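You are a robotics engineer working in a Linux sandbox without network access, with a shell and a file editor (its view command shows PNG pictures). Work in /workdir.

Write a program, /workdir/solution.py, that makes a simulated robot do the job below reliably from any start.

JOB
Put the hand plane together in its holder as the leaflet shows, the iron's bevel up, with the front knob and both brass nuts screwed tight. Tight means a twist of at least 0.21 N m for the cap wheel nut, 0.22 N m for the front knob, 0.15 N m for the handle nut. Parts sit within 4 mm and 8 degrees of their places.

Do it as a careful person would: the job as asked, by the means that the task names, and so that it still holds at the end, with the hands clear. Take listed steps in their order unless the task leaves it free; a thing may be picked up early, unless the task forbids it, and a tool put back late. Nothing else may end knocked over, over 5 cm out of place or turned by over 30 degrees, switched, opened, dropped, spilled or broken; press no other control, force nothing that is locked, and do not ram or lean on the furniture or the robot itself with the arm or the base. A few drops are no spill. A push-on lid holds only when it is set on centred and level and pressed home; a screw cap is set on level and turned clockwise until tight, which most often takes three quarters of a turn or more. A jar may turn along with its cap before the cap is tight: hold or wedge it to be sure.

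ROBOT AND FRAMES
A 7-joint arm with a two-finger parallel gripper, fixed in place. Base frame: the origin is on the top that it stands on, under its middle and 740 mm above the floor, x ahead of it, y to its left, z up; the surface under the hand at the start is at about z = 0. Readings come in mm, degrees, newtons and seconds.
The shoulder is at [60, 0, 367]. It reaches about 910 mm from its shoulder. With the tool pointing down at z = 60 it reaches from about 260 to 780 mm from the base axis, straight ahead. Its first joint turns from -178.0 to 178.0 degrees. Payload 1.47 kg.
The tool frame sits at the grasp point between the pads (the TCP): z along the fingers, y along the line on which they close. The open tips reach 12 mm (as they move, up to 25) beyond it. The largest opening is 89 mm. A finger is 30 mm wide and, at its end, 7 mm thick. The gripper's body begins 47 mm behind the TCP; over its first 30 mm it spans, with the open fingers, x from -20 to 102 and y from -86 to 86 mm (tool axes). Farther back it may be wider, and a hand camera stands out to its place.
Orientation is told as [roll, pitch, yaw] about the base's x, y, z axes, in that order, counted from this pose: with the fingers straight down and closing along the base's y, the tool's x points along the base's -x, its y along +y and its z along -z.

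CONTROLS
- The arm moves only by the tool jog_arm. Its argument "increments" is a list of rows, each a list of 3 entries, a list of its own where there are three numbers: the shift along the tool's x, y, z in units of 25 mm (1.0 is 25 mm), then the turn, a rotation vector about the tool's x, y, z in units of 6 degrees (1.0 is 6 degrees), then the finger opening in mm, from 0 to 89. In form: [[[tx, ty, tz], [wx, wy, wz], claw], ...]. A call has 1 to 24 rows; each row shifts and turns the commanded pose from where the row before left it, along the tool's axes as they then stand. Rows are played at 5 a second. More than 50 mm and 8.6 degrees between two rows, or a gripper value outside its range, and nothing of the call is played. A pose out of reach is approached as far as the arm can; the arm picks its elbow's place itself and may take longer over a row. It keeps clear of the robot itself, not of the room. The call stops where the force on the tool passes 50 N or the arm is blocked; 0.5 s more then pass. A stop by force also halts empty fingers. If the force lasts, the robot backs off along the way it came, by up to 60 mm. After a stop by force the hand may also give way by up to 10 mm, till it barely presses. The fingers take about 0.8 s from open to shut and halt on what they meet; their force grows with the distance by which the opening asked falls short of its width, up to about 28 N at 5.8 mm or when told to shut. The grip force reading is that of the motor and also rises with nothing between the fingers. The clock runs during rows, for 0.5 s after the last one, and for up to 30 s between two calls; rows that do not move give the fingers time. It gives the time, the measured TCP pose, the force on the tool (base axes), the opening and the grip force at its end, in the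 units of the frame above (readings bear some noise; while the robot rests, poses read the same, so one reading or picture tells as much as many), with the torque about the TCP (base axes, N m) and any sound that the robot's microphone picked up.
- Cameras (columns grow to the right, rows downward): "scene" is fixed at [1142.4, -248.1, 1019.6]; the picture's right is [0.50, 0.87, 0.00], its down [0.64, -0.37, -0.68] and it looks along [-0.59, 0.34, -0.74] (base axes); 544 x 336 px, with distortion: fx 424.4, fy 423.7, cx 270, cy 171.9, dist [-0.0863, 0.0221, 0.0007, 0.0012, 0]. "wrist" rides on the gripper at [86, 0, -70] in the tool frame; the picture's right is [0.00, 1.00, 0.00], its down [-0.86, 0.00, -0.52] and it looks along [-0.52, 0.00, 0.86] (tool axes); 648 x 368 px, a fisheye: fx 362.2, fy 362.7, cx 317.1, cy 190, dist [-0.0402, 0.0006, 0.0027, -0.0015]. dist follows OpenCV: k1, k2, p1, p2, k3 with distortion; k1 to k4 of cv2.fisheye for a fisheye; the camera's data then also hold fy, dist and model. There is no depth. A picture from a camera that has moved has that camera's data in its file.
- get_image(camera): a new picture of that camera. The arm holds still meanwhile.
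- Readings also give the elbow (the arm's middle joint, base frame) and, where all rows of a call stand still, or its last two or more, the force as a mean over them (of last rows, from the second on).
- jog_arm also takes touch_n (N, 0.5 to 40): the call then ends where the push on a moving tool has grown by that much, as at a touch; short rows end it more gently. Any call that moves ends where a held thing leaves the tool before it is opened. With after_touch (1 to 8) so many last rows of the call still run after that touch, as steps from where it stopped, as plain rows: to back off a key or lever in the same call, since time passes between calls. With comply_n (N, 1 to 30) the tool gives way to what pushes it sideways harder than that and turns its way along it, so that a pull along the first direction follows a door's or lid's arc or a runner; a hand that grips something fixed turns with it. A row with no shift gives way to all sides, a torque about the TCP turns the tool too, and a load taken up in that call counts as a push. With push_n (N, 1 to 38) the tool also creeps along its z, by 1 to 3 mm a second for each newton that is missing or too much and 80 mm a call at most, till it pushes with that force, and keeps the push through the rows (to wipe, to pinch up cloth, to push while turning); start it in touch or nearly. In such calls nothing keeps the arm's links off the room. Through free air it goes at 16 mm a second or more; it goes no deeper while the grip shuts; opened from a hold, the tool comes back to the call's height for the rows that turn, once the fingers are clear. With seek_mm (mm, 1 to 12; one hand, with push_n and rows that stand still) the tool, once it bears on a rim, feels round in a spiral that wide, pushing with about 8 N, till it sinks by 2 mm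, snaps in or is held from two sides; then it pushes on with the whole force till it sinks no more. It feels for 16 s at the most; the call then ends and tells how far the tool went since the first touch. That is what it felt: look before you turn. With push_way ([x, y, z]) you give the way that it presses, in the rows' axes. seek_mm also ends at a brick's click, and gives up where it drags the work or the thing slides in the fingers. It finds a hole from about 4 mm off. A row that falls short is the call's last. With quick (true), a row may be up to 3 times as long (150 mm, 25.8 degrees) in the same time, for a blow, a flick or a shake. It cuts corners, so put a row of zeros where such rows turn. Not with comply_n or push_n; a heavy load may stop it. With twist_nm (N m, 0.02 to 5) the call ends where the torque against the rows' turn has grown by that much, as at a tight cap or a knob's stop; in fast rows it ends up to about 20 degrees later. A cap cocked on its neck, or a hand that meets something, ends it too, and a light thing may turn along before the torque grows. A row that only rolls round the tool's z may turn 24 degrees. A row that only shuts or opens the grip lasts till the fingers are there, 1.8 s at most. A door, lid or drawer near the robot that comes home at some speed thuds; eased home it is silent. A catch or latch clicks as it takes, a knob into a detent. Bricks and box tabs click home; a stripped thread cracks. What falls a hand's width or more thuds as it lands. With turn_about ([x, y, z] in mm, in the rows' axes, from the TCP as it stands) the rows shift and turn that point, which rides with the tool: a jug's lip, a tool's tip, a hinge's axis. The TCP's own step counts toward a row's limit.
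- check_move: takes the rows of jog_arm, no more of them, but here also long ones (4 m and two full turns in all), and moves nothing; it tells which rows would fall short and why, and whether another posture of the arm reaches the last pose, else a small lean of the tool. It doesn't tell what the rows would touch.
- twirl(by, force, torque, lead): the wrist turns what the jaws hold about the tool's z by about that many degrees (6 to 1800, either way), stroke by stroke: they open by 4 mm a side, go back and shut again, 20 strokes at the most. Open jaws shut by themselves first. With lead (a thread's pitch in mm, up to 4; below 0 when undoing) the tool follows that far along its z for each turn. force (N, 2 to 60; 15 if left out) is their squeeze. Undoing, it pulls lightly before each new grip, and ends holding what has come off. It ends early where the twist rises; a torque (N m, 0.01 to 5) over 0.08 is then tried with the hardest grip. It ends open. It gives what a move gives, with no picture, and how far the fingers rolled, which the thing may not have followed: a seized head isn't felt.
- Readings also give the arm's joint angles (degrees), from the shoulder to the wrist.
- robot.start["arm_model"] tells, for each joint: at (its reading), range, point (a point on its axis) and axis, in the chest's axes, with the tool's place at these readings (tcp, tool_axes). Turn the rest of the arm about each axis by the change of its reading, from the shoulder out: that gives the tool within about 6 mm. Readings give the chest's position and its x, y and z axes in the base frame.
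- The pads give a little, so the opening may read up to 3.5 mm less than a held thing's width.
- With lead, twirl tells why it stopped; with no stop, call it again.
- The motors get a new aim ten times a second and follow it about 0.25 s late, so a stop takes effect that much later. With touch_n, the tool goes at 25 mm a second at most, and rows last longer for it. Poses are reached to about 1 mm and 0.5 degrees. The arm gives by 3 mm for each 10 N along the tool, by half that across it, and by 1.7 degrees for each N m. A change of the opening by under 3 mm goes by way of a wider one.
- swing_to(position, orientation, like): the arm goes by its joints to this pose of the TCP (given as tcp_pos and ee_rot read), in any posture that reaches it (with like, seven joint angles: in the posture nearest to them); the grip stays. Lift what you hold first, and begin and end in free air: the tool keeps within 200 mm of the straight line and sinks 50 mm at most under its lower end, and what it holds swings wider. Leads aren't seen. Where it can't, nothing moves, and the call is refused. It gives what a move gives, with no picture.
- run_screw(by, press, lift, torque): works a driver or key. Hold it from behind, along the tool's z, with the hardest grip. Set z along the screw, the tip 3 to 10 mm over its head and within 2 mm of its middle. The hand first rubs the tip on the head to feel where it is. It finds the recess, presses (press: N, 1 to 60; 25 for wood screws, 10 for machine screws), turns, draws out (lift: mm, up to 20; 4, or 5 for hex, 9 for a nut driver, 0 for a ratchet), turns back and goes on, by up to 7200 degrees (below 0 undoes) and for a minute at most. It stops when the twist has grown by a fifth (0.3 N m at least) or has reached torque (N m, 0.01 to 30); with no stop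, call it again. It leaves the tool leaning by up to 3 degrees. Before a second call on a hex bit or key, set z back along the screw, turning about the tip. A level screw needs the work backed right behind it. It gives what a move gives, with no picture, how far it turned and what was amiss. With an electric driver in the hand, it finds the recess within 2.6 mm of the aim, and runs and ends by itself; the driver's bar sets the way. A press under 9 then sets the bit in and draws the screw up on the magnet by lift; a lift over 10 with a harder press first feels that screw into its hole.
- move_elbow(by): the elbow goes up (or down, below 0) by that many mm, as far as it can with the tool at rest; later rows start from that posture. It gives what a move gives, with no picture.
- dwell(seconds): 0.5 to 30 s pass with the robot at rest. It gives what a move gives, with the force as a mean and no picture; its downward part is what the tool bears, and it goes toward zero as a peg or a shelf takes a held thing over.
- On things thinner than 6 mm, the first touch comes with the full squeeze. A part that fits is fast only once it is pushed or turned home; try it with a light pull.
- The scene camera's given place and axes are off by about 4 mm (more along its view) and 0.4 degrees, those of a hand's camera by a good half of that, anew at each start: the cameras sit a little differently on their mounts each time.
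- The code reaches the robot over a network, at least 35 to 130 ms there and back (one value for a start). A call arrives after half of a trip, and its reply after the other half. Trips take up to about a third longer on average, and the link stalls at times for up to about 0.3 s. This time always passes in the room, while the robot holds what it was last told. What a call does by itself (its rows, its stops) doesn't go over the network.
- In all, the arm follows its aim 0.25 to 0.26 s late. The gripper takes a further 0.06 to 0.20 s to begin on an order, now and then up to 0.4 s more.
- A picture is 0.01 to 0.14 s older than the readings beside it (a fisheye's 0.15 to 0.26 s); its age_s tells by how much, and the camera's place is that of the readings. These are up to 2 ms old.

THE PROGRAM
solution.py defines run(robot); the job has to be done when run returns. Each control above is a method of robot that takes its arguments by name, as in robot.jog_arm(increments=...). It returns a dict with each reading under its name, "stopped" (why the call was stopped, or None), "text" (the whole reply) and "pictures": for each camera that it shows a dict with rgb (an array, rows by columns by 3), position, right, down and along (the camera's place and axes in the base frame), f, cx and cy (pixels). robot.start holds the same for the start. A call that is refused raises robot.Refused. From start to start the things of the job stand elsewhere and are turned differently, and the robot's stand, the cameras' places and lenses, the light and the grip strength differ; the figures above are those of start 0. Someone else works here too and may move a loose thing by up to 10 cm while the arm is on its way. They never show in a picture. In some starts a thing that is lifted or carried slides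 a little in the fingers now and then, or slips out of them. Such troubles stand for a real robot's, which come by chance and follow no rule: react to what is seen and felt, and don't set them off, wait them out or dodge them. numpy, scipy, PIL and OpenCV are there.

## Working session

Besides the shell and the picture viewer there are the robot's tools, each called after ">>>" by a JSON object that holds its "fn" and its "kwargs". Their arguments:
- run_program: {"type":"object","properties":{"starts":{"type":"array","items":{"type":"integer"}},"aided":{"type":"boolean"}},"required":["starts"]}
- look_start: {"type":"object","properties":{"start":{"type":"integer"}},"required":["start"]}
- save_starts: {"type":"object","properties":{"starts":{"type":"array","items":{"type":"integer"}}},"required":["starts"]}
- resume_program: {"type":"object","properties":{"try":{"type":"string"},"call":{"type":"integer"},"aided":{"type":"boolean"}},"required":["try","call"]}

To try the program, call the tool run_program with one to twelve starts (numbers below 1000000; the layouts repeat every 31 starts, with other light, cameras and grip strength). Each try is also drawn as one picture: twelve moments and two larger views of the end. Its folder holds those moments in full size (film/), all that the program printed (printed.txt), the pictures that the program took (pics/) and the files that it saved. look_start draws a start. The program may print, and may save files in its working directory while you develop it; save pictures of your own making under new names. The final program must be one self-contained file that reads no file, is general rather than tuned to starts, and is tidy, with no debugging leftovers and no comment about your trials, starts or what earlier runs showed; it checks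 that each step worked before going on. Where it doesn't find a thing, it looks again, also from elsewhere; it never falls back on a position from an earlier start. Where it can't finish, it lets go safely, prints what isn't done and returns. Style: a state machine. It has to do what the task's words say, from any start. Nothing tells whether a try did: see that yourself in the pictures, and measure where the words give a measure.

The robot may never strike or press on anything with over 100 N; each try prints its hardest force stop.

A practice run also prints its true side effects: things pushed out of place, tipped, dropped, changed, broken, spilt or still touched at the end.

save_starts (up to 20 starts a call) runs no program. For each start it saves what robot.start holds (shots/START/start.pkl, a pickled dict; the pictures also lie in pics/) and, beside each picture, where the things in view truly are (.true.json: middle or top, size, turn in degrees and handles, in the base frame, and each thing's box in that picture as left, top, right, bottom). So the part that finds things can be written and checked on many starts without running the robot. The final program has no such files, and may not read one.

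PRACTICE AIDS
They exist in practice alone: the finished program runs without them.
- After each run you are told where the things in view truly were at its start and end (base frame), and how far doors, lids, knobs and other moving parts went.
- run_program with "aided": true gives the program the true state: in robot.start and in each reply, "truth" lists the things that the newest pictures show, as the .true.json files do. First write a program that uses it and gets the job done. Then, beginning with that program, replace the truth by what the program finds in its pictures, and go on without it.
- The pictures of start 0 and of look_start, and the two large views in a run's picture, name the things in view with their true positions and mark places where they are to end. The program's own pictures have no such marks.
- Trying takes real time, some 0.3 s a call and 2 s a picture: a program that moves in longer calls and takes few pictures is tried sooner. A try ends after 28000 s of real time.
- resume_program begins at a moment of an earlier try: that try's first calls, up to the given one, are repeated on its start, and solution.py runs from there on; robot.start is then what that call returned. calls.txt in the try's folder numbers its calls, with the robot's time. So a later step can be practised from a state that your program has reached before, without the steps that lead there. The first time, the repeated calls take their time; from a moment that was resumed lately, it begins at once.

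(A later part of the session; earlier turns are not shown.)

View /workdir/runs/049_start153/film.png

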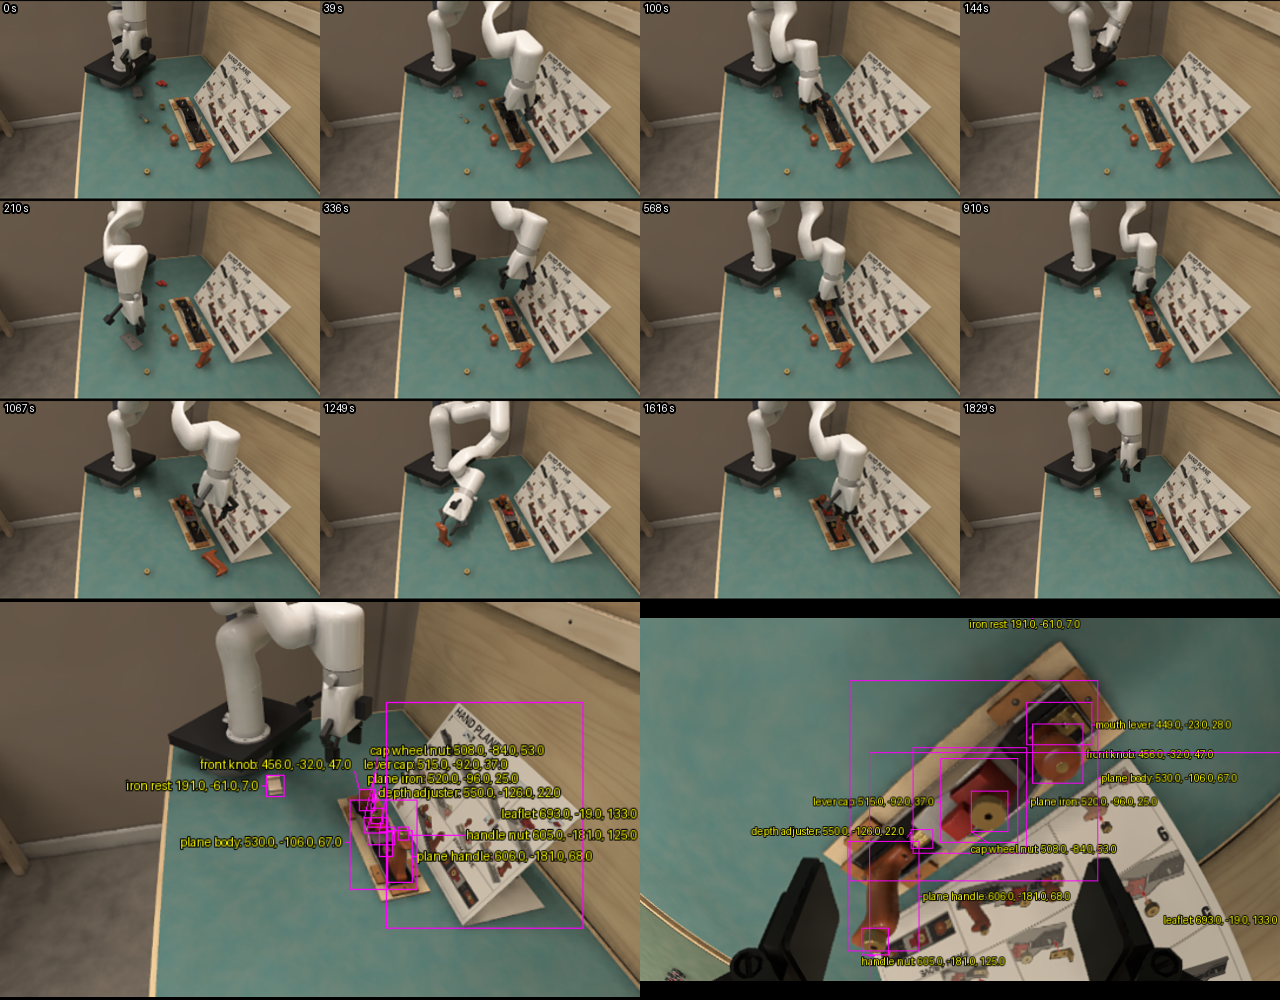

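View /workdir/pics/ends.png

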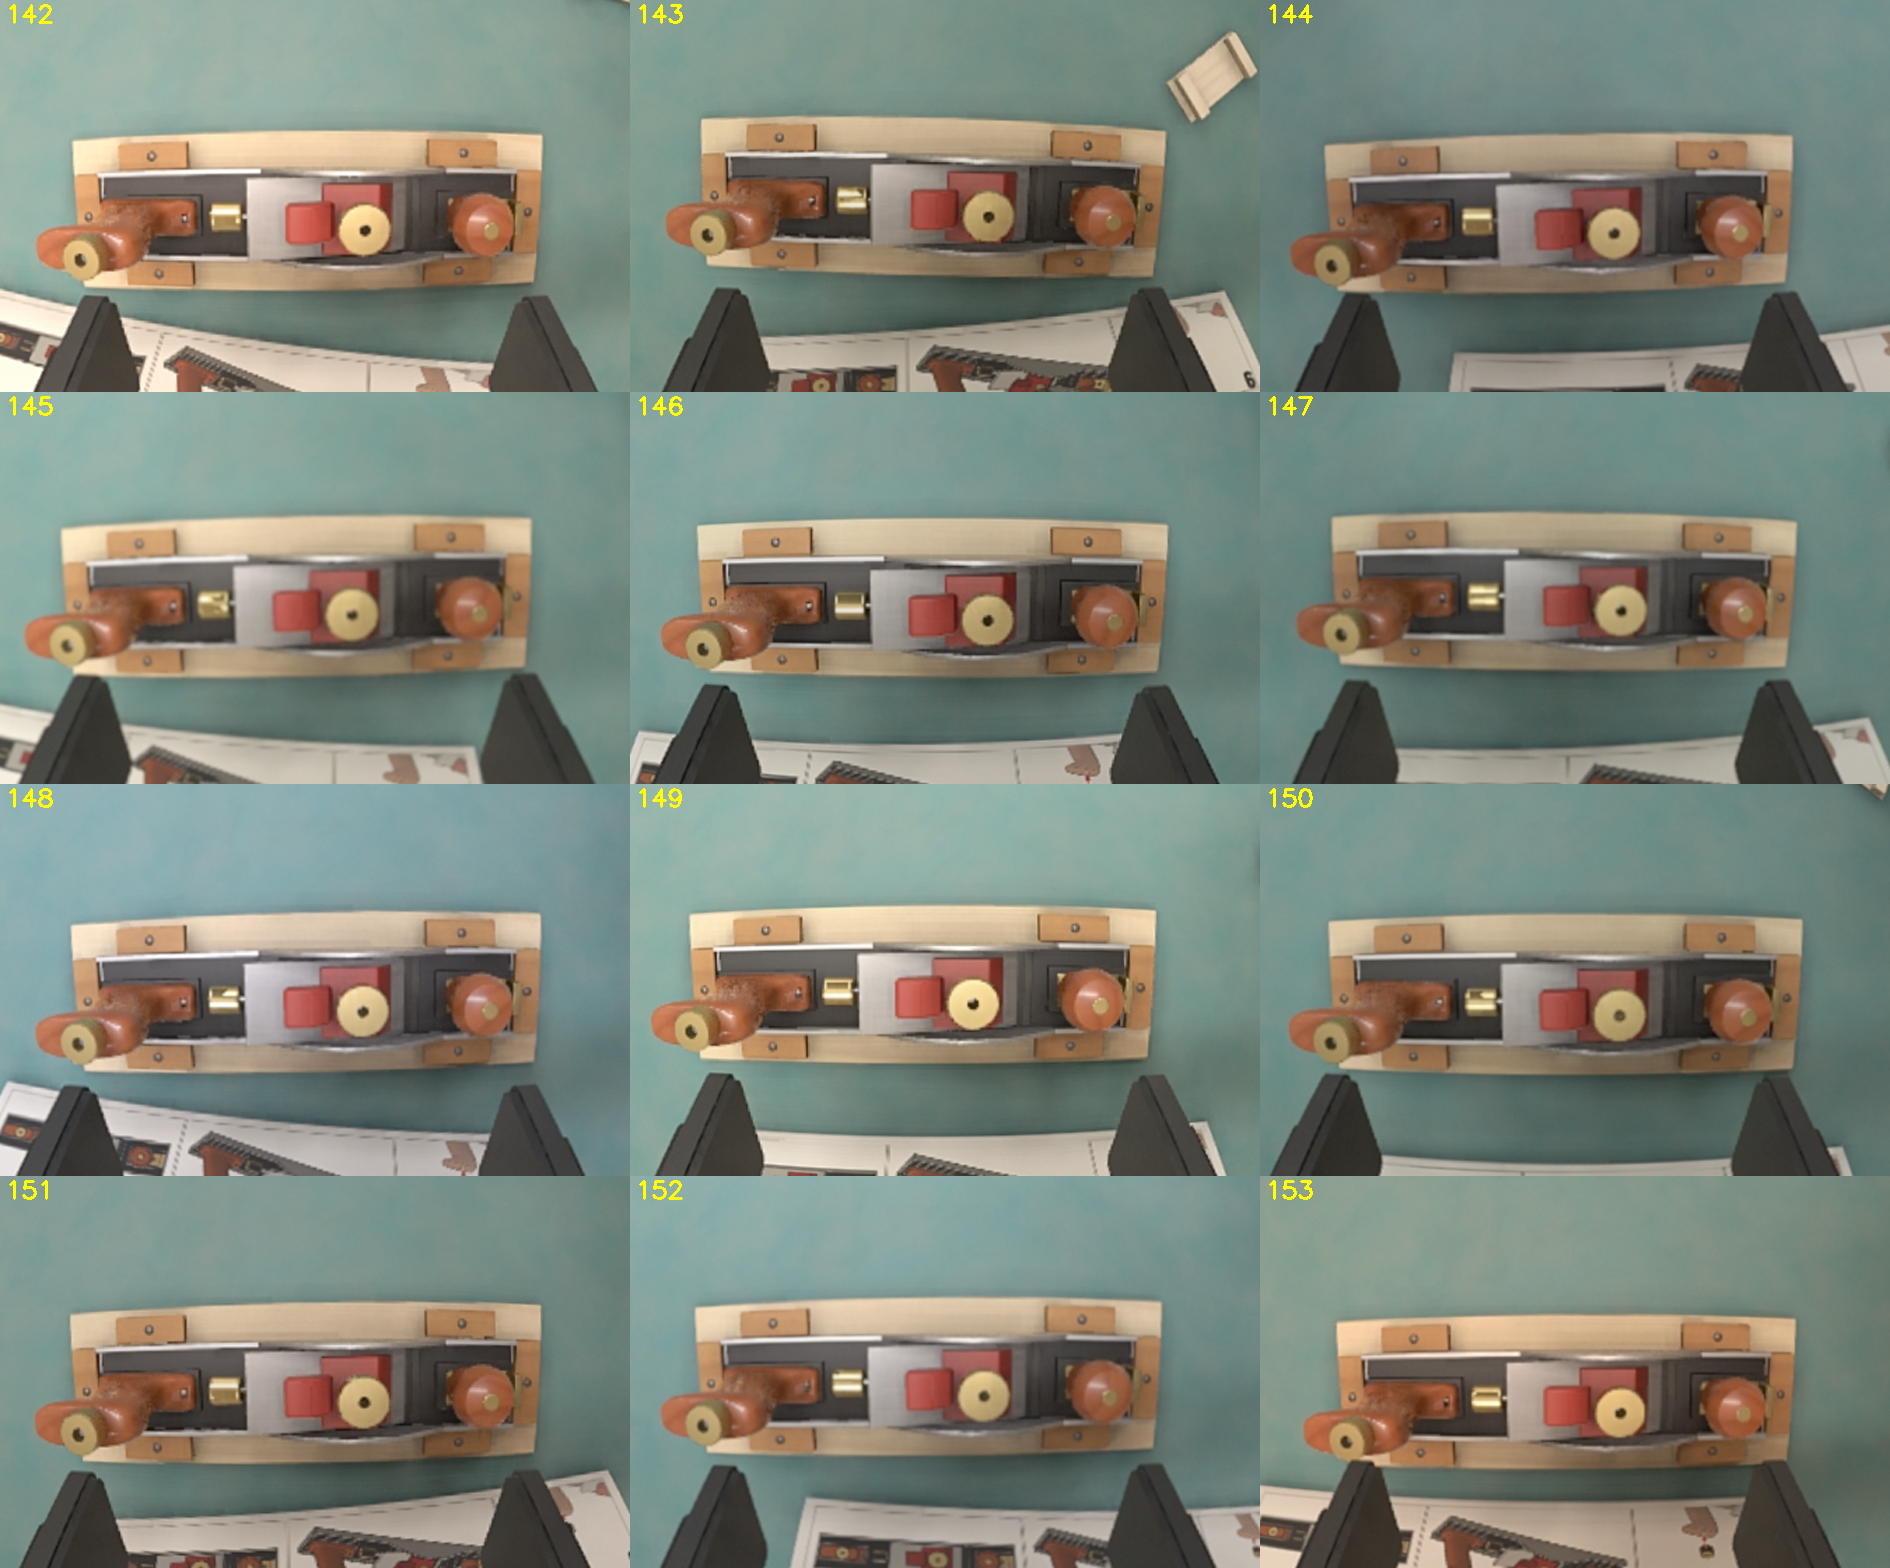

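>>> {"fn": "run_program", "kwargs": {"starts": [154,155,156,157,158,159,160,161,162,163,164,165]}}

```text
start 154: the program ran to its end; ended at 2987 s after 1483 calls; force stops 0; side effects: none; picture: runs/050_start154/film.png
truly, at the start (base frame, mm): depth adjuster middle [417.0, 147.0, 10.0], turned 11.0 degrees; plane iron middle [112.0, 274.0, 16.0], turned 11.0 degrees; lever cap middle [231.0, 337.0, 10.0], turned -4.0 degrees; mouth lever middle [512.0, 117.0, 10.0], turned 25.0 degrees; plane handle middle [538.0, 230.0, 50.0], turned -167.0 degrees; cap wheel nut middle [286.0, 212.0, 14.0], turned 34.0 degrees; front knob middle [596.0, 130.0, 27.0], turned -28.0 degrees; handle nut middle [661.0, 314.0, 8.0], turned -115.0 degrees
truly, at the end (base frame, mm): depth adjuster middle [479.0, 350.0, 22.0], turned 0.0 degrees; plane iron middle [435.0, 350.0, 25.0], turned 0.0 degrees; lever cap middle [429.0, 350.0, 37.0], turned 0.0 degrees; mouth lever middle [334.0, 351.0, 28.0], turned 0.0 degrees; plane handle middle [556.0, 350.0, 68.0], turned 0.0 degrees; cap wheel nut middle [418.0, 350.0, 53.0], turned -19.0 degrees; front knob middle [345.0, 350.0, 47.0], turned -77.0 degrees; handle nut middle [1074.0, 111.0, 11.0], turned 154.0 degrees; plane body middle [450.0, 350.0, 67.0], turned 0.0 degrees; leaflet middle [453.0, 531.0, 133.0], turned 3.0 degrees
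cap wheel nut: tightened with 0.29 N m
mouth lever: the arm was stopped on its way (stopped in row 11: the held thing left the tool; the commanded pose is now the measured one)
front knob: tightened with 0.31 N m
plane handle: the arm was stopped on its way (stopped in row 13: the held thing left the tool; the commanded pose is now the measured one)
handle nut: the arm was stopped on its way (stopped in row 10: the held thing left the tool; the commanded pose is now the measured one)
handle nut: it is not to be seen
handle nut: it is not to be seen
handle nut: it is not to be seen
handle nut: it is not to be seen
handle nut: it is not to be seen
handle nut: it is not to be seen
handle nut: it is not to be seen
handle nut: it is not to be seen
handle nut: it is not to be seen
handle nut: it is not to be seen
handle nut: it is not to be seen
handle nut: it is not to be seen
handle nut: it is not to be seen
handle nut: it is not to be seen
handle nut: it is not to be seen
handle nut: it is not to be seen
Not fitted: handle nut

start 155: the program ran to its end; ended at 1372 s after 696 calls; force stops 0; side effects: none; picture: runs/050_start155/film.png
truly, at the start (base frame, mm): depth adjuster middle [304.0, 146.0, 10.0], turned 123.0 degrees; plane iron middle [171.0, 269.0, 16.0], turned 17.0 degrees; lever cap middle [225.0, 397.0, 10.0], turned 16.0 degrees; mouth lever middle [678.0, 380.0, 10.0], turned -108.0 degrees; plane handle middle [574.0, 255.0, 50.0], turned 17.0 degrees; cap wheel nut middle [456.0, 242.0, 14.0], turned -107.0 degrees; front knob middle [669.0, 253.0, 27.0], turned -23.0 degrees; handle nut middle [720.0, 257.0, 8.0], turned 0.0 degrees; plane body middle [450.0, 350.0, 67.0], turned 0.0 degrees
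truly, at the end (base frame, mm): depth adjuster middle [480.0, 350.0, 22.0], turned 0.0 degrees; plane iron middle [436.0, 349.0, 26.0], turned 0.0 degrees; lever cap middle [429.0, 350.0, 37.0], turned 0.0 degrees; mouth lever middle [334.0, 351.0, 28.0], turned -1.0 degrees; plane handle middle [556.0, 350.0, 68.0], turned 0.0 degrees; cap wheel nut middle [418.0, 350.0, 53.0], turned 95.0 degrees; front knob middle [345.0, 350.0, 47.0], turned -104.0 degrees; handle nut middle [556.0, 350.0, 125.0], turned 13.0 degrees; plane body middle [450.0, 350.0, 67.0], turned 0.0 degrees; leaflet middle [347.0, 551.0, 133.0], turned -1.0 degrees; iron rest middle [172.0, 269.0, 7.0], turned 17.0 degrees
depth adjuster: it does not lie where it was seen
cap wheel nut: tightened with 0.34 N m
front knob: tightened with 0.33 N m
handle nut: tightened with 0.20 N m
The plane is assembled.

start 156: the program ran to its end; ended at 1273 s after 595 calls; force stops 0; side effects: none; picture: runs/050_start156/film.png
truly, at the start (base frame, mm): depth adjuster middle [216.0, 277.0, 10.0], turned 90.0 degrees; plane iron middle [300.0, 212.0, 16.0], turned 13.0 degrees; lever cap middle [297.0, 351.0, 10.0], turned -11.0 degrees; mouth lever middle [505.0, 204.0, 10.0], turned -93.0 degrees; plane handle middle [743.0, 132.0, 50.0], turned 60.0 degrees; cap wheel nut middle [450.0, 197.0, 14.0], turned 30.0 degrees; front knob middle [603.0, 209.0, 27.0], turned 140.0 degrees; handle nut middle [671.0, 85.0, 8.0], turned 133.0 degrees; iron rest middle [301.0, 213.0, 7.0], turned 13.0 degrees; plane body middle [500.0, 350.0, 67.0], turned 0.0 degrees; leaflet middle [479.0, 549.0, 133.0], turned 0.0 degrees
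truly, at the end (base frame, mm): depth adjuster middle [529.0, 350.0, 22.0], turned 0.0 degrees; plane iron middle [486.0, 351.0, 26.0], turned 0.0 degrees; lever cap middle [479.0, 350.0, 37.0], turned 0.0 degrees; mouth lever middle [383.0, 350.0, 28.0], turned 0.0 degrees; plane handle middle [606.0, 350.0, 68.0], turned 0.0 degrees; cap wheel nut middle [468.0, 350.0, 53.0], turned -28.0 degrees; front knob middle [395.0, 350.0, 47.0], turned 55.0 degrees; handle nut middle [606.0, 349.0, 125.0], turned 144.0 degrees; plane body middle [500.0, 350.0, 67.0], turned 0.0 degrees; iron rest middle [301.0, 213.0, 7.0], turned 13.0 degrees; leaflet middle [479.0, 549.0, 133.0], turned 0.0 degrees
cap wheel nut: tightened with 0.28 N m
front knob: tightened with 0.33 N m
handle nut: tightened with 0.22 N m
The plane is assembled.

start 157: the program ran to its end; ended at 1761 s after 874 calls; force stops 0; side effects: none; picture: runs/050_start157/film.png
truly, at the start (base frame, mm): depth adjuster middle [387.0, 263.0, 10.0], turned -154.0 degrees; plane iron middle [214.0, 189.0, 16.0], turned -19.0 degrees; lever cap middle [94.0, 346.0, 10.0], turned -14.0 degrees; mouth lever middle [446.0, 69.0, 10.0], turned -120.0 degrees; plane handle middle [644.0, 134.0, 50.0], turned -71.0 degrees; cap wheel nut middle [349.0, 176.0, 14.0], turned 85.0 degrees; front knob middle [462.0, 136.0, 27.0], turned -85.0 degrees; handle nut middle [634.0, 349.0, 8.0], turned 156.0 degrees; leaflet middle [350.0, 524.0, 133.0], turned 3.0 degrees; plane body middle [400.0, 350.0, 67.0], turned 0.0 degrees; iron rest middle [215.0, 189.0, 7.0], turned -19.0 degrees
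truly, at the end (base frame, mm): depth adjuster middle [429.0, 349.0, 22.0], turned 0.0 degrees; plane iron middle [386.0, 350.0, 26.0], turned 0.0 degrees; lever cap middle [379.0, 349.0, 37.0], turned 0.0 degrees; mouth lever middle [284.0, 350.0, 28.0], turned 0.0 degrees; plane handle middle [507.0, 350.0, 68.0], turned -1.0 degrees; cap wheel nut middle [368.0, 350.0, 53.0], turned 18.0 degrees; front knob middle [295.0, 350.0, 47.0], turned -135.0 degrees; handle nut middle [506.0, 350.0, 125.0], turned 165.0 degrees; plane body middle [400.0, 350.0, 67.0], turned 0.0 degrees; iron rest middle [215.0, 189.0, 7.0], turned -19.0 degrees; leaflet middle [350.0, 524.0, 133.0], turned 3.0 degrees
lever cap: the arm was stopped on its way (stopped in row 1: the held thing left the tool; the commanded pose is now the measured one)
cap wheel nut: tightened with 0.29 N m
mouth lever: the arm was stopped on its way (stopped in row 13: the held thing left the tool; the commanded pose is now the measured one)
mouth lever: it does not lie where it was seen
front knob: tightened with 0.32 N m
plane handle: the hand was stopped in lifting (stopped in row 9: the held thing left the tool; the commanded pose is now the measured one)
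plane handle: it has shifted in the fingers
handle nut: tightened with 0.21 N m
The plane is assembled.

start 158: the program ran to its end; ended at 1195 s after 498 calls; force stops 0; side effects: none; picture: runs/050_start158/film.png
truly, at the start (base frame, mm): depth adjuster middle [598.0, -32.0, 10.0], turned -118.0 degrees; plane iron middle [820.0, -86.0, 16.0], turned 172.0 degrees; lever cap middle [721.0, -233.0, 10.0], turned 156.0 degrees; mouth lever middle [625.0, 98.0, 10.0], turned 20.0 degrees; plane handle middle [203.0, -344.0, 50.0], turned 3.0 degrees; cap wheel nut middle [535.0, -41.0, 14.0], turned -178.0 degrees; front knob middle [436.0, 30.0, 27.0], turned 149.0 degrees; handle nut middle [271.0, -127.0, 8.0], turned -176.0 degrees; plane body middle [500.0, -200.0, 67.0], turned -180.0 degrees
truly, at the end (base frame, mm): depth adjuster middle [470.0, -200.0, 22.0], turned 180.0 degrees; plane iron middle [513.0, -200.0, 26.0], turned -180.0 degrees; lever cap middle [520.0, -200.0, 37.0], turned 180.0 degrees; mouth lever middle [616.0, -200.0, 28.0], turned 180.0 degrees; plane handle middle [394.0, -200.0, 68.0], turned -180.0 degrees; cap wheel nut middle [531.0, -200.0, 53.0], turned 65.0 degrees; front knob middle [604.0, -200.0, 47.0], turned 100.0 degrees; handle nut middle [393.0, -200.0, 125.0], turned -109.0 degrees; plane body middle [499.0, -200.0, 67.0], turned 180.0 degrees; leaflet middle [487.0, -396.0, 133.0], turned -176.0 degrees; iron rest middle [819.0, -86.0, 7.0], turned 172.0 degrees
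cap wheel nut: tightened with 0.30 N m
front knob: tightened with 0.30 N m
handle nut: it does not lie where it was seen
handle nut: tightened with 0.23 N m
The plane is assembled.

start 159: the program ran to its end; ended at 1309 s after 583 calls; force stops 0; side effects: none; picture: runs/050_start159/film.png
truly, at the start (base frame, mm): depth adjuster middle [379.0, 215.0, 10.0], turned 168.0 degrees; plane iron middle [171.0, 206.0, 16.0], turned -35.0 degrees; lever cap middle [165.0, 523.0, 10.0], turned -28.0 degrees; mouth lever middle [266.0, 298.0, 10.0], turned 74.0 degrees; plane handle middle [699.0, 371.0, 50.0], turned -32.0 degrees; cap wheel nut middle [512.0, 280.0, 14.0], turned 5.0 degrees; front knob middle [516.0, 204.0, 27.0], turned 105.0 degrees; handle nut middle [703.0, 313.0, 8.0], turned 95.0 degrees; iron rest middle [172.0, 205.0, 7.0], turned -35.0 degrees; plane body middle [450.0, 400.0, 67.0], turned 0.0 degrees
truly, at the end (base frame, mm): depth adjuster middle [479.0, 400.0, 22.0], turned 0.0 degrees; plane iron middle [435.0, 399.0, 25.0], turned 0.0 degrees; lever cap middle [429.0, 401.0, 37.0], turned 0.0 degrees; mouth lever middle [333.0, 401.0, 28.0], turned 0.0 degrees; plane handle middle [557.0, 400.0, 68.0], turned 0.0 degrees; cap wheel nut middle [418.0, 400.0, 53.0], turned -45.0 degrees; front knob middle [345.0, 400.0, 47.0], turned 7.0 degrees; handle nut middle [556.0, 400.0, 125.0], turned 168.0 degrees; plane body middle [450.0, 400.0, 67.0], turned 0.0 degrees; leaflet middle [467.0, 580.0, 133.0], turned -1.0 degrees; iron rest middle [172.0, 205.0, 7.0], turned -35.0 degrees
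cap wheel nut: tightened with 0.28 N m
front knob: tightened with 0.31 N m
handle nut: tightened with 0.20 N m
The plane is assembled.

start 160: the program ran to its end; ended at 1457 s after 676 calls; force stops 0; side effects: none; picture: runs/050_start160/film.png
truly, at the start (base frame, mm): depth adjuster middle [184.0, 408.0, 10.0], turned -63.0 degrees; plane iron middle [212.0, 182.0, 16.0], turned 38.0 degrees; lever cap middle [164.0, 293.0, 10.0], turned -8.0 degrees; mouth lever middle [327.0, -33.0, 10.0], turned -94.0 degrees; plane handle middle [678.0, 273.0, 50.0], turned 49.0 degrees; cap wheel nut middle [528.0, 172.0, 14.0], turned 21.0 degrees; front knob middle [539.0, 100.0, 27.0], turned 144.0 degrees; handle nut middle [751.0, 220.0, 8.0], turned 154.0 degrees; leaflet middle [480.0, 494.0, 133.0], turned -6.0 degrees; plane body middle [450.0, 300.0, 67.0], turned 0.0 degrees; iron rest middle [213.0, 183.0, 7.0], turned 38.0 degrees
truly, at the end (base frame, mm): depth adjuster middle [479.0, 300.0, 22.0], turned 0.0 degrees; plane iron middle [435.0, 300.0, 25.0], turned 0.0 degrees; lever cap middle [429.0, 300.0, 37.0], turned 0.0 degrees; mouth lever middle [333.0, 300.0, 28.0], turned -1.0 degrees; plane handle middle [557.0, 300.0, 68.0], turned -1.0 degrees; cap wheel nut middle [418.0, 300.0, 53.0], turned -17.0 degrees; front knob middle [345.0, 300.0, 47.0], turned 88.0 degrees; handle nut middle [556.0, 300.0, 125.0], turned -137.0 degrees; plane body middle [450.0, 300.0, 67.0], turned 0.0 degrees; iron rest middle [213.0, 183.0, 7.0], turned 38.0 degrees; leaflet middle [480.0, 494.0, 133.0], turned -6.0 degrees
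depth adjuster: it does not lie where it was seen
cap wheel nut: tightened with 0.28 N m
front knob: tightened with 0.31 N m
handle nut: tightened with 0.21 N m
The plane is assembled.

start 161: the program ran to its end; ended at 1514 s after 649 calls; force stops 0; side effects: none; picture: runs/050_start161/film.png
truly, at the start (base frame, mm): depth adjuster middle [296.0, 249.0, 10.0], turned -42.0 degrees; plane iron middle [21.0, 273.0, 16.0], turned -13.0 degrees; lever cap middle [98.0, 487.0, 10.0], turned -33.0 degrees; mouth lever middle [758.0, 270.0, 10.0], turned 53.0 degrees; plane handle middle [389.0, 262.0, 50.0], turned 170.0 degrees; cap wheel nut middle [379.0, 203.0, 14.0], turned -157.0 degrees; front knob middle [479.0, 197.0, 27.0], turned 27.0 degrees; handle nut middle [609.0, 164.0, 8.0], turned 35.0 degrees; plane body middle [350.0, 350.0, 67.0], turned 0.0 degrees
truly, at the end (base frame, mm): depth adjuster middle [379.0, 350.0, 22.0], turned -1.0 degrees; plane iron middle [335.0, 351.0, 25.0], turned 0.0 degrees; lever cap middle [330.0, 351.0, 37.0], turned 0.0 degrees; mouth lever middle [234.0, 350.0, 28.0], turned 0.0 degrees; plane handle middle [457.0, 350.0, 68.0], turned -1.0 degrees; cap wheel nut middle [318.0, 350.0, 53.0], turned 6.0 degrees; front knob middle [245.0, 350.0, 47.0], turned -35.0 degrees; handle nut middle [456.0, 350.0, 125.0], turned 116.0 degrees; plane body middle [350.0, 350.0, 67.0], turned 0.0 degrees; leaflet middle [384.0, 565.0, 133.0], turned 2.0 degrees; iron rest middle [22.0, 273.0, 7.0], turned -13.0 degrees
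depth adjuster: the fingers did not close on it
plane iron: the arm was stopped on its way (stopped in row 10: the held thing left the tool; the commanded pose is now the measured one)
cap wheel nut: the hand was stopped in lifting (stopped in row 9: the held thing left the tool; the commanded pose is now the measured one)
cap wheel nut: tightened with 0.28 N m
front knob: tightened with 0.30 N m
plane handle: it has shifted in the fingers
handle nut: tightened with 0.20 N m
The plane is assembled.

start 162: the program ran to its end; ended at 1347 s after 644 calls; force stops 0; side effects: none; picture: runs/050_start162/film.png
truly, at the start (base frame, mm): depth adjuster middle [308.0, -121.0, 10.0], turned -177.0 degrees; plane iron middle [188.0, -21.0, 16.0], turned -37.0 degrees; lever cap middle [385.0, 94.0, 10.0], turned -8.0 degrees; mouth lever middle [624.0, -387.0, 10.0], turned -49.0 degrees; plane handle middle [776.0, -363.0, 50.0], turned -25.0 degrees; cap wheel nut middle [334.0, -187.0, 14.0], turned 67.0 degrees; front knob middle [472.0, -361.0, 27.0], turned -74.0 degrees; handle nut middle [583.0, -462.0, 8.0], turned 71.0 degrees; leaflet middle [683.0, -19.0, 133.0], turned -43.0 degrees; plane body middle [495.0, -141.0, 67.0], turned -45.0 degrees; iron rest middle [188.0, -22.0, 7.0], turned -37.0 degrees
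truly, at the end (base frame, mm): depth adjuster middle [514.0, -162.0, 22.0], turned -45.0 degrees; plane iron middle [485.0, -131.0, 25.0], turned -45.0 degrees; lever cap middle [479.0, -127.0, 37.0], turned -45.0 degrees; mouth lever middle [412.0, -59.0, 28.0], turned -45.0 degrees; plane handle middle [570.0, -217.0, 68.0], turned -46.0 degrees; cap wheel nut middle [472.0, -119.0, 53.0], turned 33.0 degrees; front knob middle [420.0, -67.0, 47.0], turned -142.0 degrees; handle nut middle [569.0, -217.0, 125.0], turned 95.0 degrees; plane body middle [494.0, -142.0, 67.0], turned -45.0 degrees; leaflet middle [683.0, -19.0, 133.0], turned -43.0 degrees; iron rest middle [188.0, -22.0, 7.0], turned -37.0 degrees
cap wheel nut: tightened with 0.29 N m
front knob: tightened with 0.33 N m
handle nut: tightened with 0.20 N m
The plane is assembled.

start 163: the program ran to its end; ended at 1337 s after 611 calls; force stops 0; side effects: none; picture: runs/050_start163/film.png
truly, at the start (base frame, mm): depth adjuster middle [394.0, 250.0, 10.0], turned -39.0 degrees; plane iron middle [151.0, 268.0, 16.0], turned 1.0 degrees; lever cap middle [118.0, 346.0, 10.0], turned 8.0 degrees; mouth lever middle [528.0, 102.0, 10.0], turned 86.0 degrees; plane handle middle [796.0, 332.0, 50.0], turned -41.0 degrees; cap wheel nut middle [428.0, 120.0, 14.0], turned -98.0 degrees; front knob middle [568.0, 233.0, 27.0], turned 62.0 degrees; handle nut middle [614.0, 140.0, 8.0], turned -98.0 degrees; plane body middle [450.0, 350.0, 67.0], turned 0.0 degrees
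truly, at the end (base frame, mm): depth adjuster middle [478.0, 349.0, 22.0], turned 0.0 degrees; plane iron middle [435.0, 349.0, 25.0], turned 0.0 degrees; lever cap middle [429.0, 349.0, 37.0], turned 0.0 degrees; mouth lever middle [334.0, 350.0, 28.0], turned 0.0 degrees; plane handle middle [556.0, 349.0, 68.0], turned -1.0 degrees; cap wheel nut middle [418.0, 349.0, 53.0], turned -143.0 degrees; front knob middle [345.0, 349.0, 47.0], turned 19.0 degrees; handle nut middle [556.0, 349.0, 125.0], turned -86.0 degrees; plane body middle [450.0, 349.0, 67.0], turned 0.0 degrees; leaflet middle [412.0, 538.0, 133.0], turned 8.0 degrees; iron rest middle [152.0, 268.0, 7.0], turned 0.0 degrees
plane iron: it has shifted in the fingers
plane iron: the arm was stopped on its way (stopped in row 24: the held thing left the tool; the commanded pose is now the measured one)
cap wheel nut: tightened with 0.29 N m
front knob: tightened with 0.30 N m
plane handle: the hand was stopped in lifting (stopped in row 9: the held thing left the tool; the commanded pose is now the measured one)
handle nut: tightened with 0.20 N m
The plane is assembled.

start 164: the program ran to its end; ended at 1782 s after 818 calls; force stops 0; side effects: none; picture: runs/050_start164/film.png
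truly, at the start (base frame, mm): depth adjuster middle [414.0, 249.0, 10.0], turned -64.0 degrees; plane iron middle [261.0, 142.0, 16.0], turned -34.0 degrees; lever cap middle [258.0, 328.0, 10.0], turned 25.0 degrees; mouth lever middle [602.0, 234.0, 10.0], turned 19.0 degrees; plane handle middle [532.0, 72.0, 50.0], turned -161.0 degrees; cap wheel nut middle [404.0, 157.0, 14.0], turned -112.0 degrees; front knob middle [747.0, 284.0, 27.0], turned -78.0 degrees; handle nut middle [691.0, 108.0, 8.0], turned 100.0 degrees; plane body middle [500.0, 350.0, 67.0], turned 0.0 degrees; iron rest middle [262.0, 141.0, 7.0], turned -34.0 degrees; leaflet middle [491.0, 534.0, 133.0], turned 3.0 degrees
truly, at the end (base frame, mm): depth adjuster middle [530.0, 350.0, 22.0], turned 1.0 degrees; plane iron middle [486.0, 349.0, 26.0], turned 0.0 degrees; lever cap middle [479.0, 351.0, 37.0], turned 0.0 degrees; mouth lever middle [382.0, 351.0, 28.0], turned 0.0 degrees; plane handle middle [607.0, 350.0, 68.0], turned -1.0 degrees; cap wheel nut middle [468.0, 350.0, 53.0], turned 131.0 degrees; front knob middle [395.0, 350.0, 47.0], turned -6.0 degrees; handle nut middle [606.0, 350.0, 125.0], turned 107.0 degrees; plane body middle [500.0, 350.0, 67.0], turned 0.0 degrees; leaflet middle [491.0, 534.0, 133.0], turned 3.0 degrees; iron rest middle [266.0, 149.0, 7.0], turned -32.0 degrees
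depth adjuster: the arm did not get where it was sent
plane iron: the hand was stopped in lifting (stopped in row 9: the held thing left the tool; the commanded pose is now the measured one)
plane iron: the arm was stopped on its way (stopped in row 8: the held thing left the tool; the commanded pose is now the measured one)
lever cap: the hand was stopped in lifting (stopped in row 8: the held thing left the tool; the commanded pose is now the measured one)
cap wheel nut: tightened with 0.28 N m
front knob: tightened with 0.29 N m
handle nut: tightened with 0.18 N m
The plane is assembled.

start 165: the program ran to its end; ended at 1136 s after 493 calls; force stops 0; side effects: none; picture: runs/050_start165/film.png
truly, at the start (base frame, mm): depth adjuster middle [364.0, 557.0, 10.0], turned 2.0 degrees; plane iron middle [138.0, 522.0, 16.0], turned -103.0 degrees; lever cap middle [264.0, 622.0, 10.0], turned -73.0 degrees; mouth lever middle [102.0, 262.0, 10.0], turned 121.0 degrees; plane handle middle [324.0, -53.0, 50.0], turned 60.0 degrees; cap wheel nut middle [251.0, 347.0, 14.0], turned 71.0 degrees; front knob middle [249.0, 262.0, 27.0], turned -70.0 degrees; handle nut middle [184.0, 54.0, 8.0], turned -60.0 degrees; leaflet middle [536.0, 320.0, 133.0], turned -86.0 degrees; plane body middle [350.0, 350.0, 67.0], turned -90.0 degrees
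truly, at the end (base frame, mm): depth adjuster middle [351.0, 321.0, 22.0], turned -90.0 degrees; plane iron middle [350.0, 364.0, 25.0], turned -90.0 degrees; lever cap middle [350.0, 370.0, 37.0], turned -90.0 degrees; mouth lever middle [351.0, 467.0, 28.0], turned -90.0 degrees; plane handle middle [350.0, 244.0, 68.0], turned -90.0 degrees; cap wheel nut middle [350.0, 381.0, 53.0], turned -39.0 degrees; front knob middle [350.0, 454.0, 47.0], turned -119.0 degrees; handle nut middle [350.0, 243.0, 125.0], turned 105.0 degrees; plane body middle [350.0, 349.0, 67.0], turned -90.0 degrees; iron rest middle [138.0, 521.0, 7.0], turned -103.0 degrees; leaflet middle [536.0, 320.0, 133.0], turned -86.0 degrees
cap wheel nut: tightened with 0.30 N m
front knob: tightened with 0.29 N m
handle nut: tightened with 0.22 N m
The plane is assembled.
```

```bash
cd /workdir; cmp solution.py dev/final_v1.py && echo same; wc -l solution.py; ls runs | tail -30; cat runs/050_start154/printed.txt | tail -60
```

```text
same
2103 solution.py
048_start136
048_start137
048_start138
048_start139
048_start140
048_start141
049_start142
049_start143
049_start144
049_start145
049_start146
049_start147
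049_start148
049_start149
049_start150
049_start151
049_start152
049_start153
050_start154
050_start155
050_start156
050_start157
050_start158
050_start159
050_start160
050_start161
050_start162
050_start163
050_start164
050_start165
cap wheel nut: tightened with 0.29 N m
mouth lever: the arm was stopped on its way (stopped in row 11: the held thing left the tool; the commanded pose is now the measured one)
front knob: tightened with 0.31 N m
plane handle: the arm was stopped on its way (stopped in row 13: the held thing left the tool; the commanded pose is now the measured one)
handle nut: the arm was stopped on its way (stopped in row 10: the held thing left the tool; the commanded pose is now the measured one)
handle nut: it is not to be seen
handle nut: it is not to be seen
handle nut: it is not to be seen
handle nut: it is not to be seen
handle nut: it is not to be seen
handle nut: it is not to be seen
handle nut: it is not to be seen
handle nut: it is not to be seen
handle nut: it is not to be seen
handle nut: it is not to be seen
handle nut: it is not to be seen
handle nut: it is not to be seen
handle nut: it is not to be seen
handle nut: it is not to be seen
handle nut: it is not to be seen
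handle nut: it is not to be seen
Not fitted: handle nut
```

View /workdir/runs/050_start154/film.png

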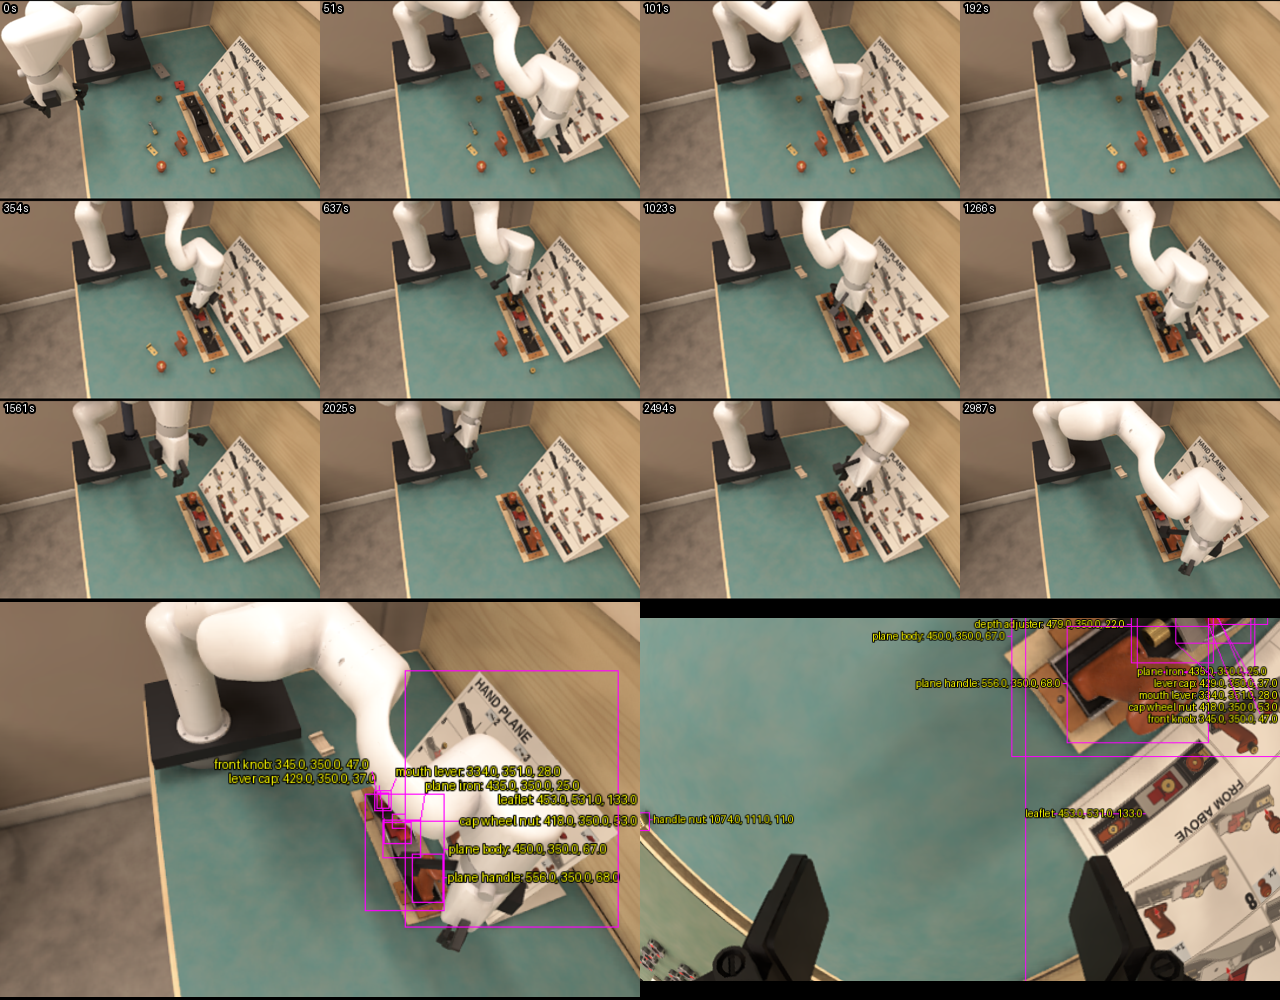

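```bash
cd /workdir; ls runs/050_start155 runs/050_start155/film | head -60; ls runs/050_start155/pics | tail -8; for s in $(seq 154 165); do echo "== $s"; cat runs/050_start$s/printed.txt | sort | uniq -c | cut -c1-150; done; ls dev
```

```text
runs/050_start155:
calls.txt
film
film.png
pics
printed.txt
solution.py

runs/050_start155/film:
00_0s.png
01_26s.png
02_68s.png
03_124s.png
04_179s.png
05_248s.png
06_345s.png
07_586s.png
08_764s.png
09_1003s.png
10_1185s.png
11_1372s.png
624_wrist.json
624_wrist.png
744_wrist.json
744_wrist.png
747_wrist.json
747_wrist.png
750_wrist.json
750_wrist.png
== 154
      1 Not fitted: handle nut
      1 cap wheel nut: tightened with 0.29 N m
      1 front knob: tightened with 0.31 N m
     16 handle nut: it is not to be seen
      1 handle nut: the arm was stopped on its way (stopped in row 10: the held thing left the tool; the commanded pose is now the measured one)
      1 mouth lever: the arm was stopped on its way (stopped in row 11: the held thing left the tool; the commanded pose is now the measured one)
      1 plane handle: the arm was stopped on its way (stopped in row 13: the held thing left the tool; the commanded pose is now the measured one)
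== 155
      1 The plane is assembled.
      1 cap wheel nut: tightened with 0.34 N m
      1 depth adjuster: it does not lie where it was seen
      1 front knob: tightened with 0.33 N m
      1 handle nut: tightened with 0.20 N m
== 156
      1 The plane is assembled.
      1 cap wheel nut: tightened with 0.28 N m
      1 front knob: tightened with 0.33 N m
      1 handle nut: tightened with 0.22 N m
== 157
      1 The plane is assembled.
      1 cap wheel nut: tightened with 0.29 N m
      1 front knob: tightened with 0.32 N m
      1 handle nut: tightened with 0.21 N m
      1 lever cap: the arm was stopped on its way (stopped in row 1: the held thing left the tool; the commanded pose is now the measured one)
      1 mouth lever: it does not lie where it was seen
      1 mouth lever: the arm was stopped on its way (stopped in row 13: the held thing left the tool; the commanded pose is now the measured one)
      1 plane handle: it has shifted in the fingers
      1 plane handle: the hand was stopped in lifting (stopped in row 9: the held thing left the tool; the commanded pose is now the measured one)
== 158
      1 The plane is assembled.
      1 cap wheel nut: tightened with 0.30 N m
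      1 front knob: tightened with 0.30 N m
      1 handle nut: it does not lie where it was seen
      1 handle nut: tightened with 0.23 N m
== 159
      1 The plane is assembled.
      1 cap wheel nut: tightened with 0.28 N m
      1 front knob: tightened with 0.31 N m
      1 handle nut: tightened with 0.20 N m
== 160
      1 The plane is assembled.
      1 cap wheel nut: tightened with 0.28 N m
      1 depth adjuster: it does not lie where it was seen
      1 front knob: tightened with 0.31 N m
      1 handle nut: tightened with 0.21 N m
== 161
      1 The plane is assembled.
      1 cap wheel nut: the hand was stopped in lifting (stopped in row 9: the held thing left the tool; the commanded pose is now the measured one)
      1 cap wheel nut: tightened with 0.28 N m
      1 depth adjuster: the fingers did not close on it
      1 front knob: tightened with 0.30 N m
      1 handle nut: tightened with 0.20 N m
      1 plane handle: it has shifted in the fingers
      1 plane iron: the arm was stopped on its way (stopped in row 10: the held thing left the tool; the commanded pose is now the measured one)
== 162
      1 The plane is assembled.
      1 cap wheel nut: tightened with 0.29 N m
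      1 front knob: tightened with 0.33 N m
      1 handle nut: tightened with 0.20 N m
== 163
      1 The plane is assembled.
      1 cap wheel nut: tightened with 0.29 N m
      1 front knob: tightened with 0.30 N m
      1 handle nut: tightened with 0.20 N m
      1 plane handle: the hand was stopped in lifting (stopped in row 9: the held thing left the tool; the commanded pose is now the measured one)
      1 plane iron: it has shifted in the fingers
      1 plane iron: the arm was stopped on its way (stopped in row 24: the held thing left the tool; the commanded pose is now the measured one)
== 164
      1 The plane is assembled.
      1 cap wheel nut: tightened with 0.28 N m
      1 depth adjuster: the arm did not get where it was sent
      1 front knob: tightened with 0.29 N m
      1 handle nut: tightened with 0.18 N m
      1 lever cap: the hand was stopped in lifting (stopped in row 8: the held thing left the tool; the commanded pose is now the measured one)
      1 plane iron: the arm was stopped on its way (stopped in row 8: the held thing left the tool; the commanded pose is now the measured one)
      1 plane iron: the hand was stopped in lifting (stopped in row 9: the held thing left the tool; the commanded pose is now the measured one)
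== 165
      1 The plane is assembled.
      1 cap wheel nut: tightened with 0.30 N m
      1 front knob: tightened with 0.29 N m
      1 handle nut: tightened with 0.22 N m
acc.py
b0.txt
b1.txt
ba.py
base0.py
build.py
cal005.pkl
cam.py
dig.sh
e1.py
e10.py
e11.py
e12.py
e13.py
e14.py
e15.py
e16.py
e17.py
e18.py
e19.py
e2.py
e3.py
e4.py
e5.py
e6.py
e7.py
e8.py
e9.py
ed.py
final_v1.py
fit1.py
fit2.py
fit3.py
fit4.py
job.py
lib.py
m1_geom.py
m2_parts.py
m3_vision.py
m4_plan.py
m5_arm.py
m6_job.py
m9_debug.py
rep.sh
sh.py
shape.py
stable.pkl
t10.py
t11.py
t12.py
t13.py
t14.py
t15.py
t16.py
t17.py
t18.py
t19.py
t2.py
t20.py
t21.py
t22.py
t23.py
t24.py
t25.py
t26.py
t27.py
t3.py
t30.py
t31.py
t32.py
t33.py
t34.py
t35.py
t36.py
t37.py
t38.py
t39.py
t40.pkl
t40.py
t41.py
t42.py
t5.py
t50.py
t51.py
t52.py
t6.py
t7.py
t8.py
t9.py
t_plan.py
tints.pkl
truth.py
x1.py
x2.py
x3.py
x4.py
x5.py
x6.py
x7.py
x8.py
z1.py
z2.py
z3.py
z4.py
z5.py
z6.py
z7.py
z8.py
z9.py
```

```bash
cd /workdir; ls runs/050_start155/pics | grep png | tr '\n' ' '; echo; python3 - <<'E'
import glob,os,cv2,numpy as np
tiles=[]
for s in range(154,166):
    f=sorted(glob.glob(f'runs/050_start{s}/pics/*wrist.png'),key=lambda p:int(os.path.basename(p).split('_')[0]))
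    im=cv2.imread(f[-1]); cv2.putText(im,f'{s} {os.path.basename(f[-1])}',(5,20),0,0.7,(0,255,255),2)
    tiles.append(cv2.resize(im,(648,368)))
m=np.vstack([np.hstack(tiles[i:i+3]) for i in range(0,12,3)])
cv2.imwrite('/tmp/end050.png',m)
E
```

```text
000_scene.png 000_wrist.png 002_wrist.png 003_scene.png 013_wrist.png 014_scene.png 016_wrist.png 017_scene.png 019_wrist.png 020_scene.png 024_wrist.png 027_wrist.png 030_wrist.png 033_wrist.png 037_wrist.png 041_wrist.png 046_wrist.png 050_wrist.png 052_wrist.png 055_wrist.png 057_wrist.png 060_wrist.png 063_wrist.png 066_wrist.png 069_wrist.png 072_wrist.png 076_wrist.png 080_wrist.png 084_wrist.png 086_wrist.png 091_wrist.png 098_wrist.png 103_wrist.png 111_wrist.png 113_wrist.png 115_wrist.png 121_wrist.png 124_wrist.png 128_wrist.png 130_wrist.png 134_wrist.png 137_wrist.png 139_wrist.png 148_wrist.png 151_wrist.png 159_wrist.png 162_wrist.png 164_wrist.png 172_wrist.png 178_wrist.png 181_wrist.png 183_wrist.png 187_wrist.png 190_wrist.png 192_wrist.png 203_wrist.png 207_wrist.png 215_wrist.png 217_wrist.png 223_wrist.png 228_wrist.png 230_wrist.png 233_wrist.png 236_wrist.png 240_wrist.png 243_wrist.png 251_wrist.png 412_wrist.png 414_wrist.png 416_wrist.png 419_wrist.png 424_wrist.png 427_wrist.png 429_wrist.png 433_wrist.png 435_wrist.png 444_wrist.png 449_wrist.png 452_wrist.png 454_wrist.png 464_wrist.png 468_wrist.png 475_wrist.png 478_wrist.png 483_wrist.png 485_wrist.png 488_wrist.png 491_wrist.png 493_wrist.png 503_wrist.png 506_wrist.png 514_wrist.png 516_wrist.png 554_wrist.png 556_wrist.png 558_wrist.png 560_wrist.png 563_wrist.png 566_wrist.png 568_wrist.png 574_wrist.png 577_wrist.png 584_wrist.png 588_wrist.png 590_wrist.png 595_wrist.png 597_wrist.png 600_wrist.png 603_wrist.png 605_wrist.png 611_wrist.png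 615_wrist.png 622_wrist.png 624_wrist.png 744_wrist.png 747_wrist.png 750_wrist.png 
```

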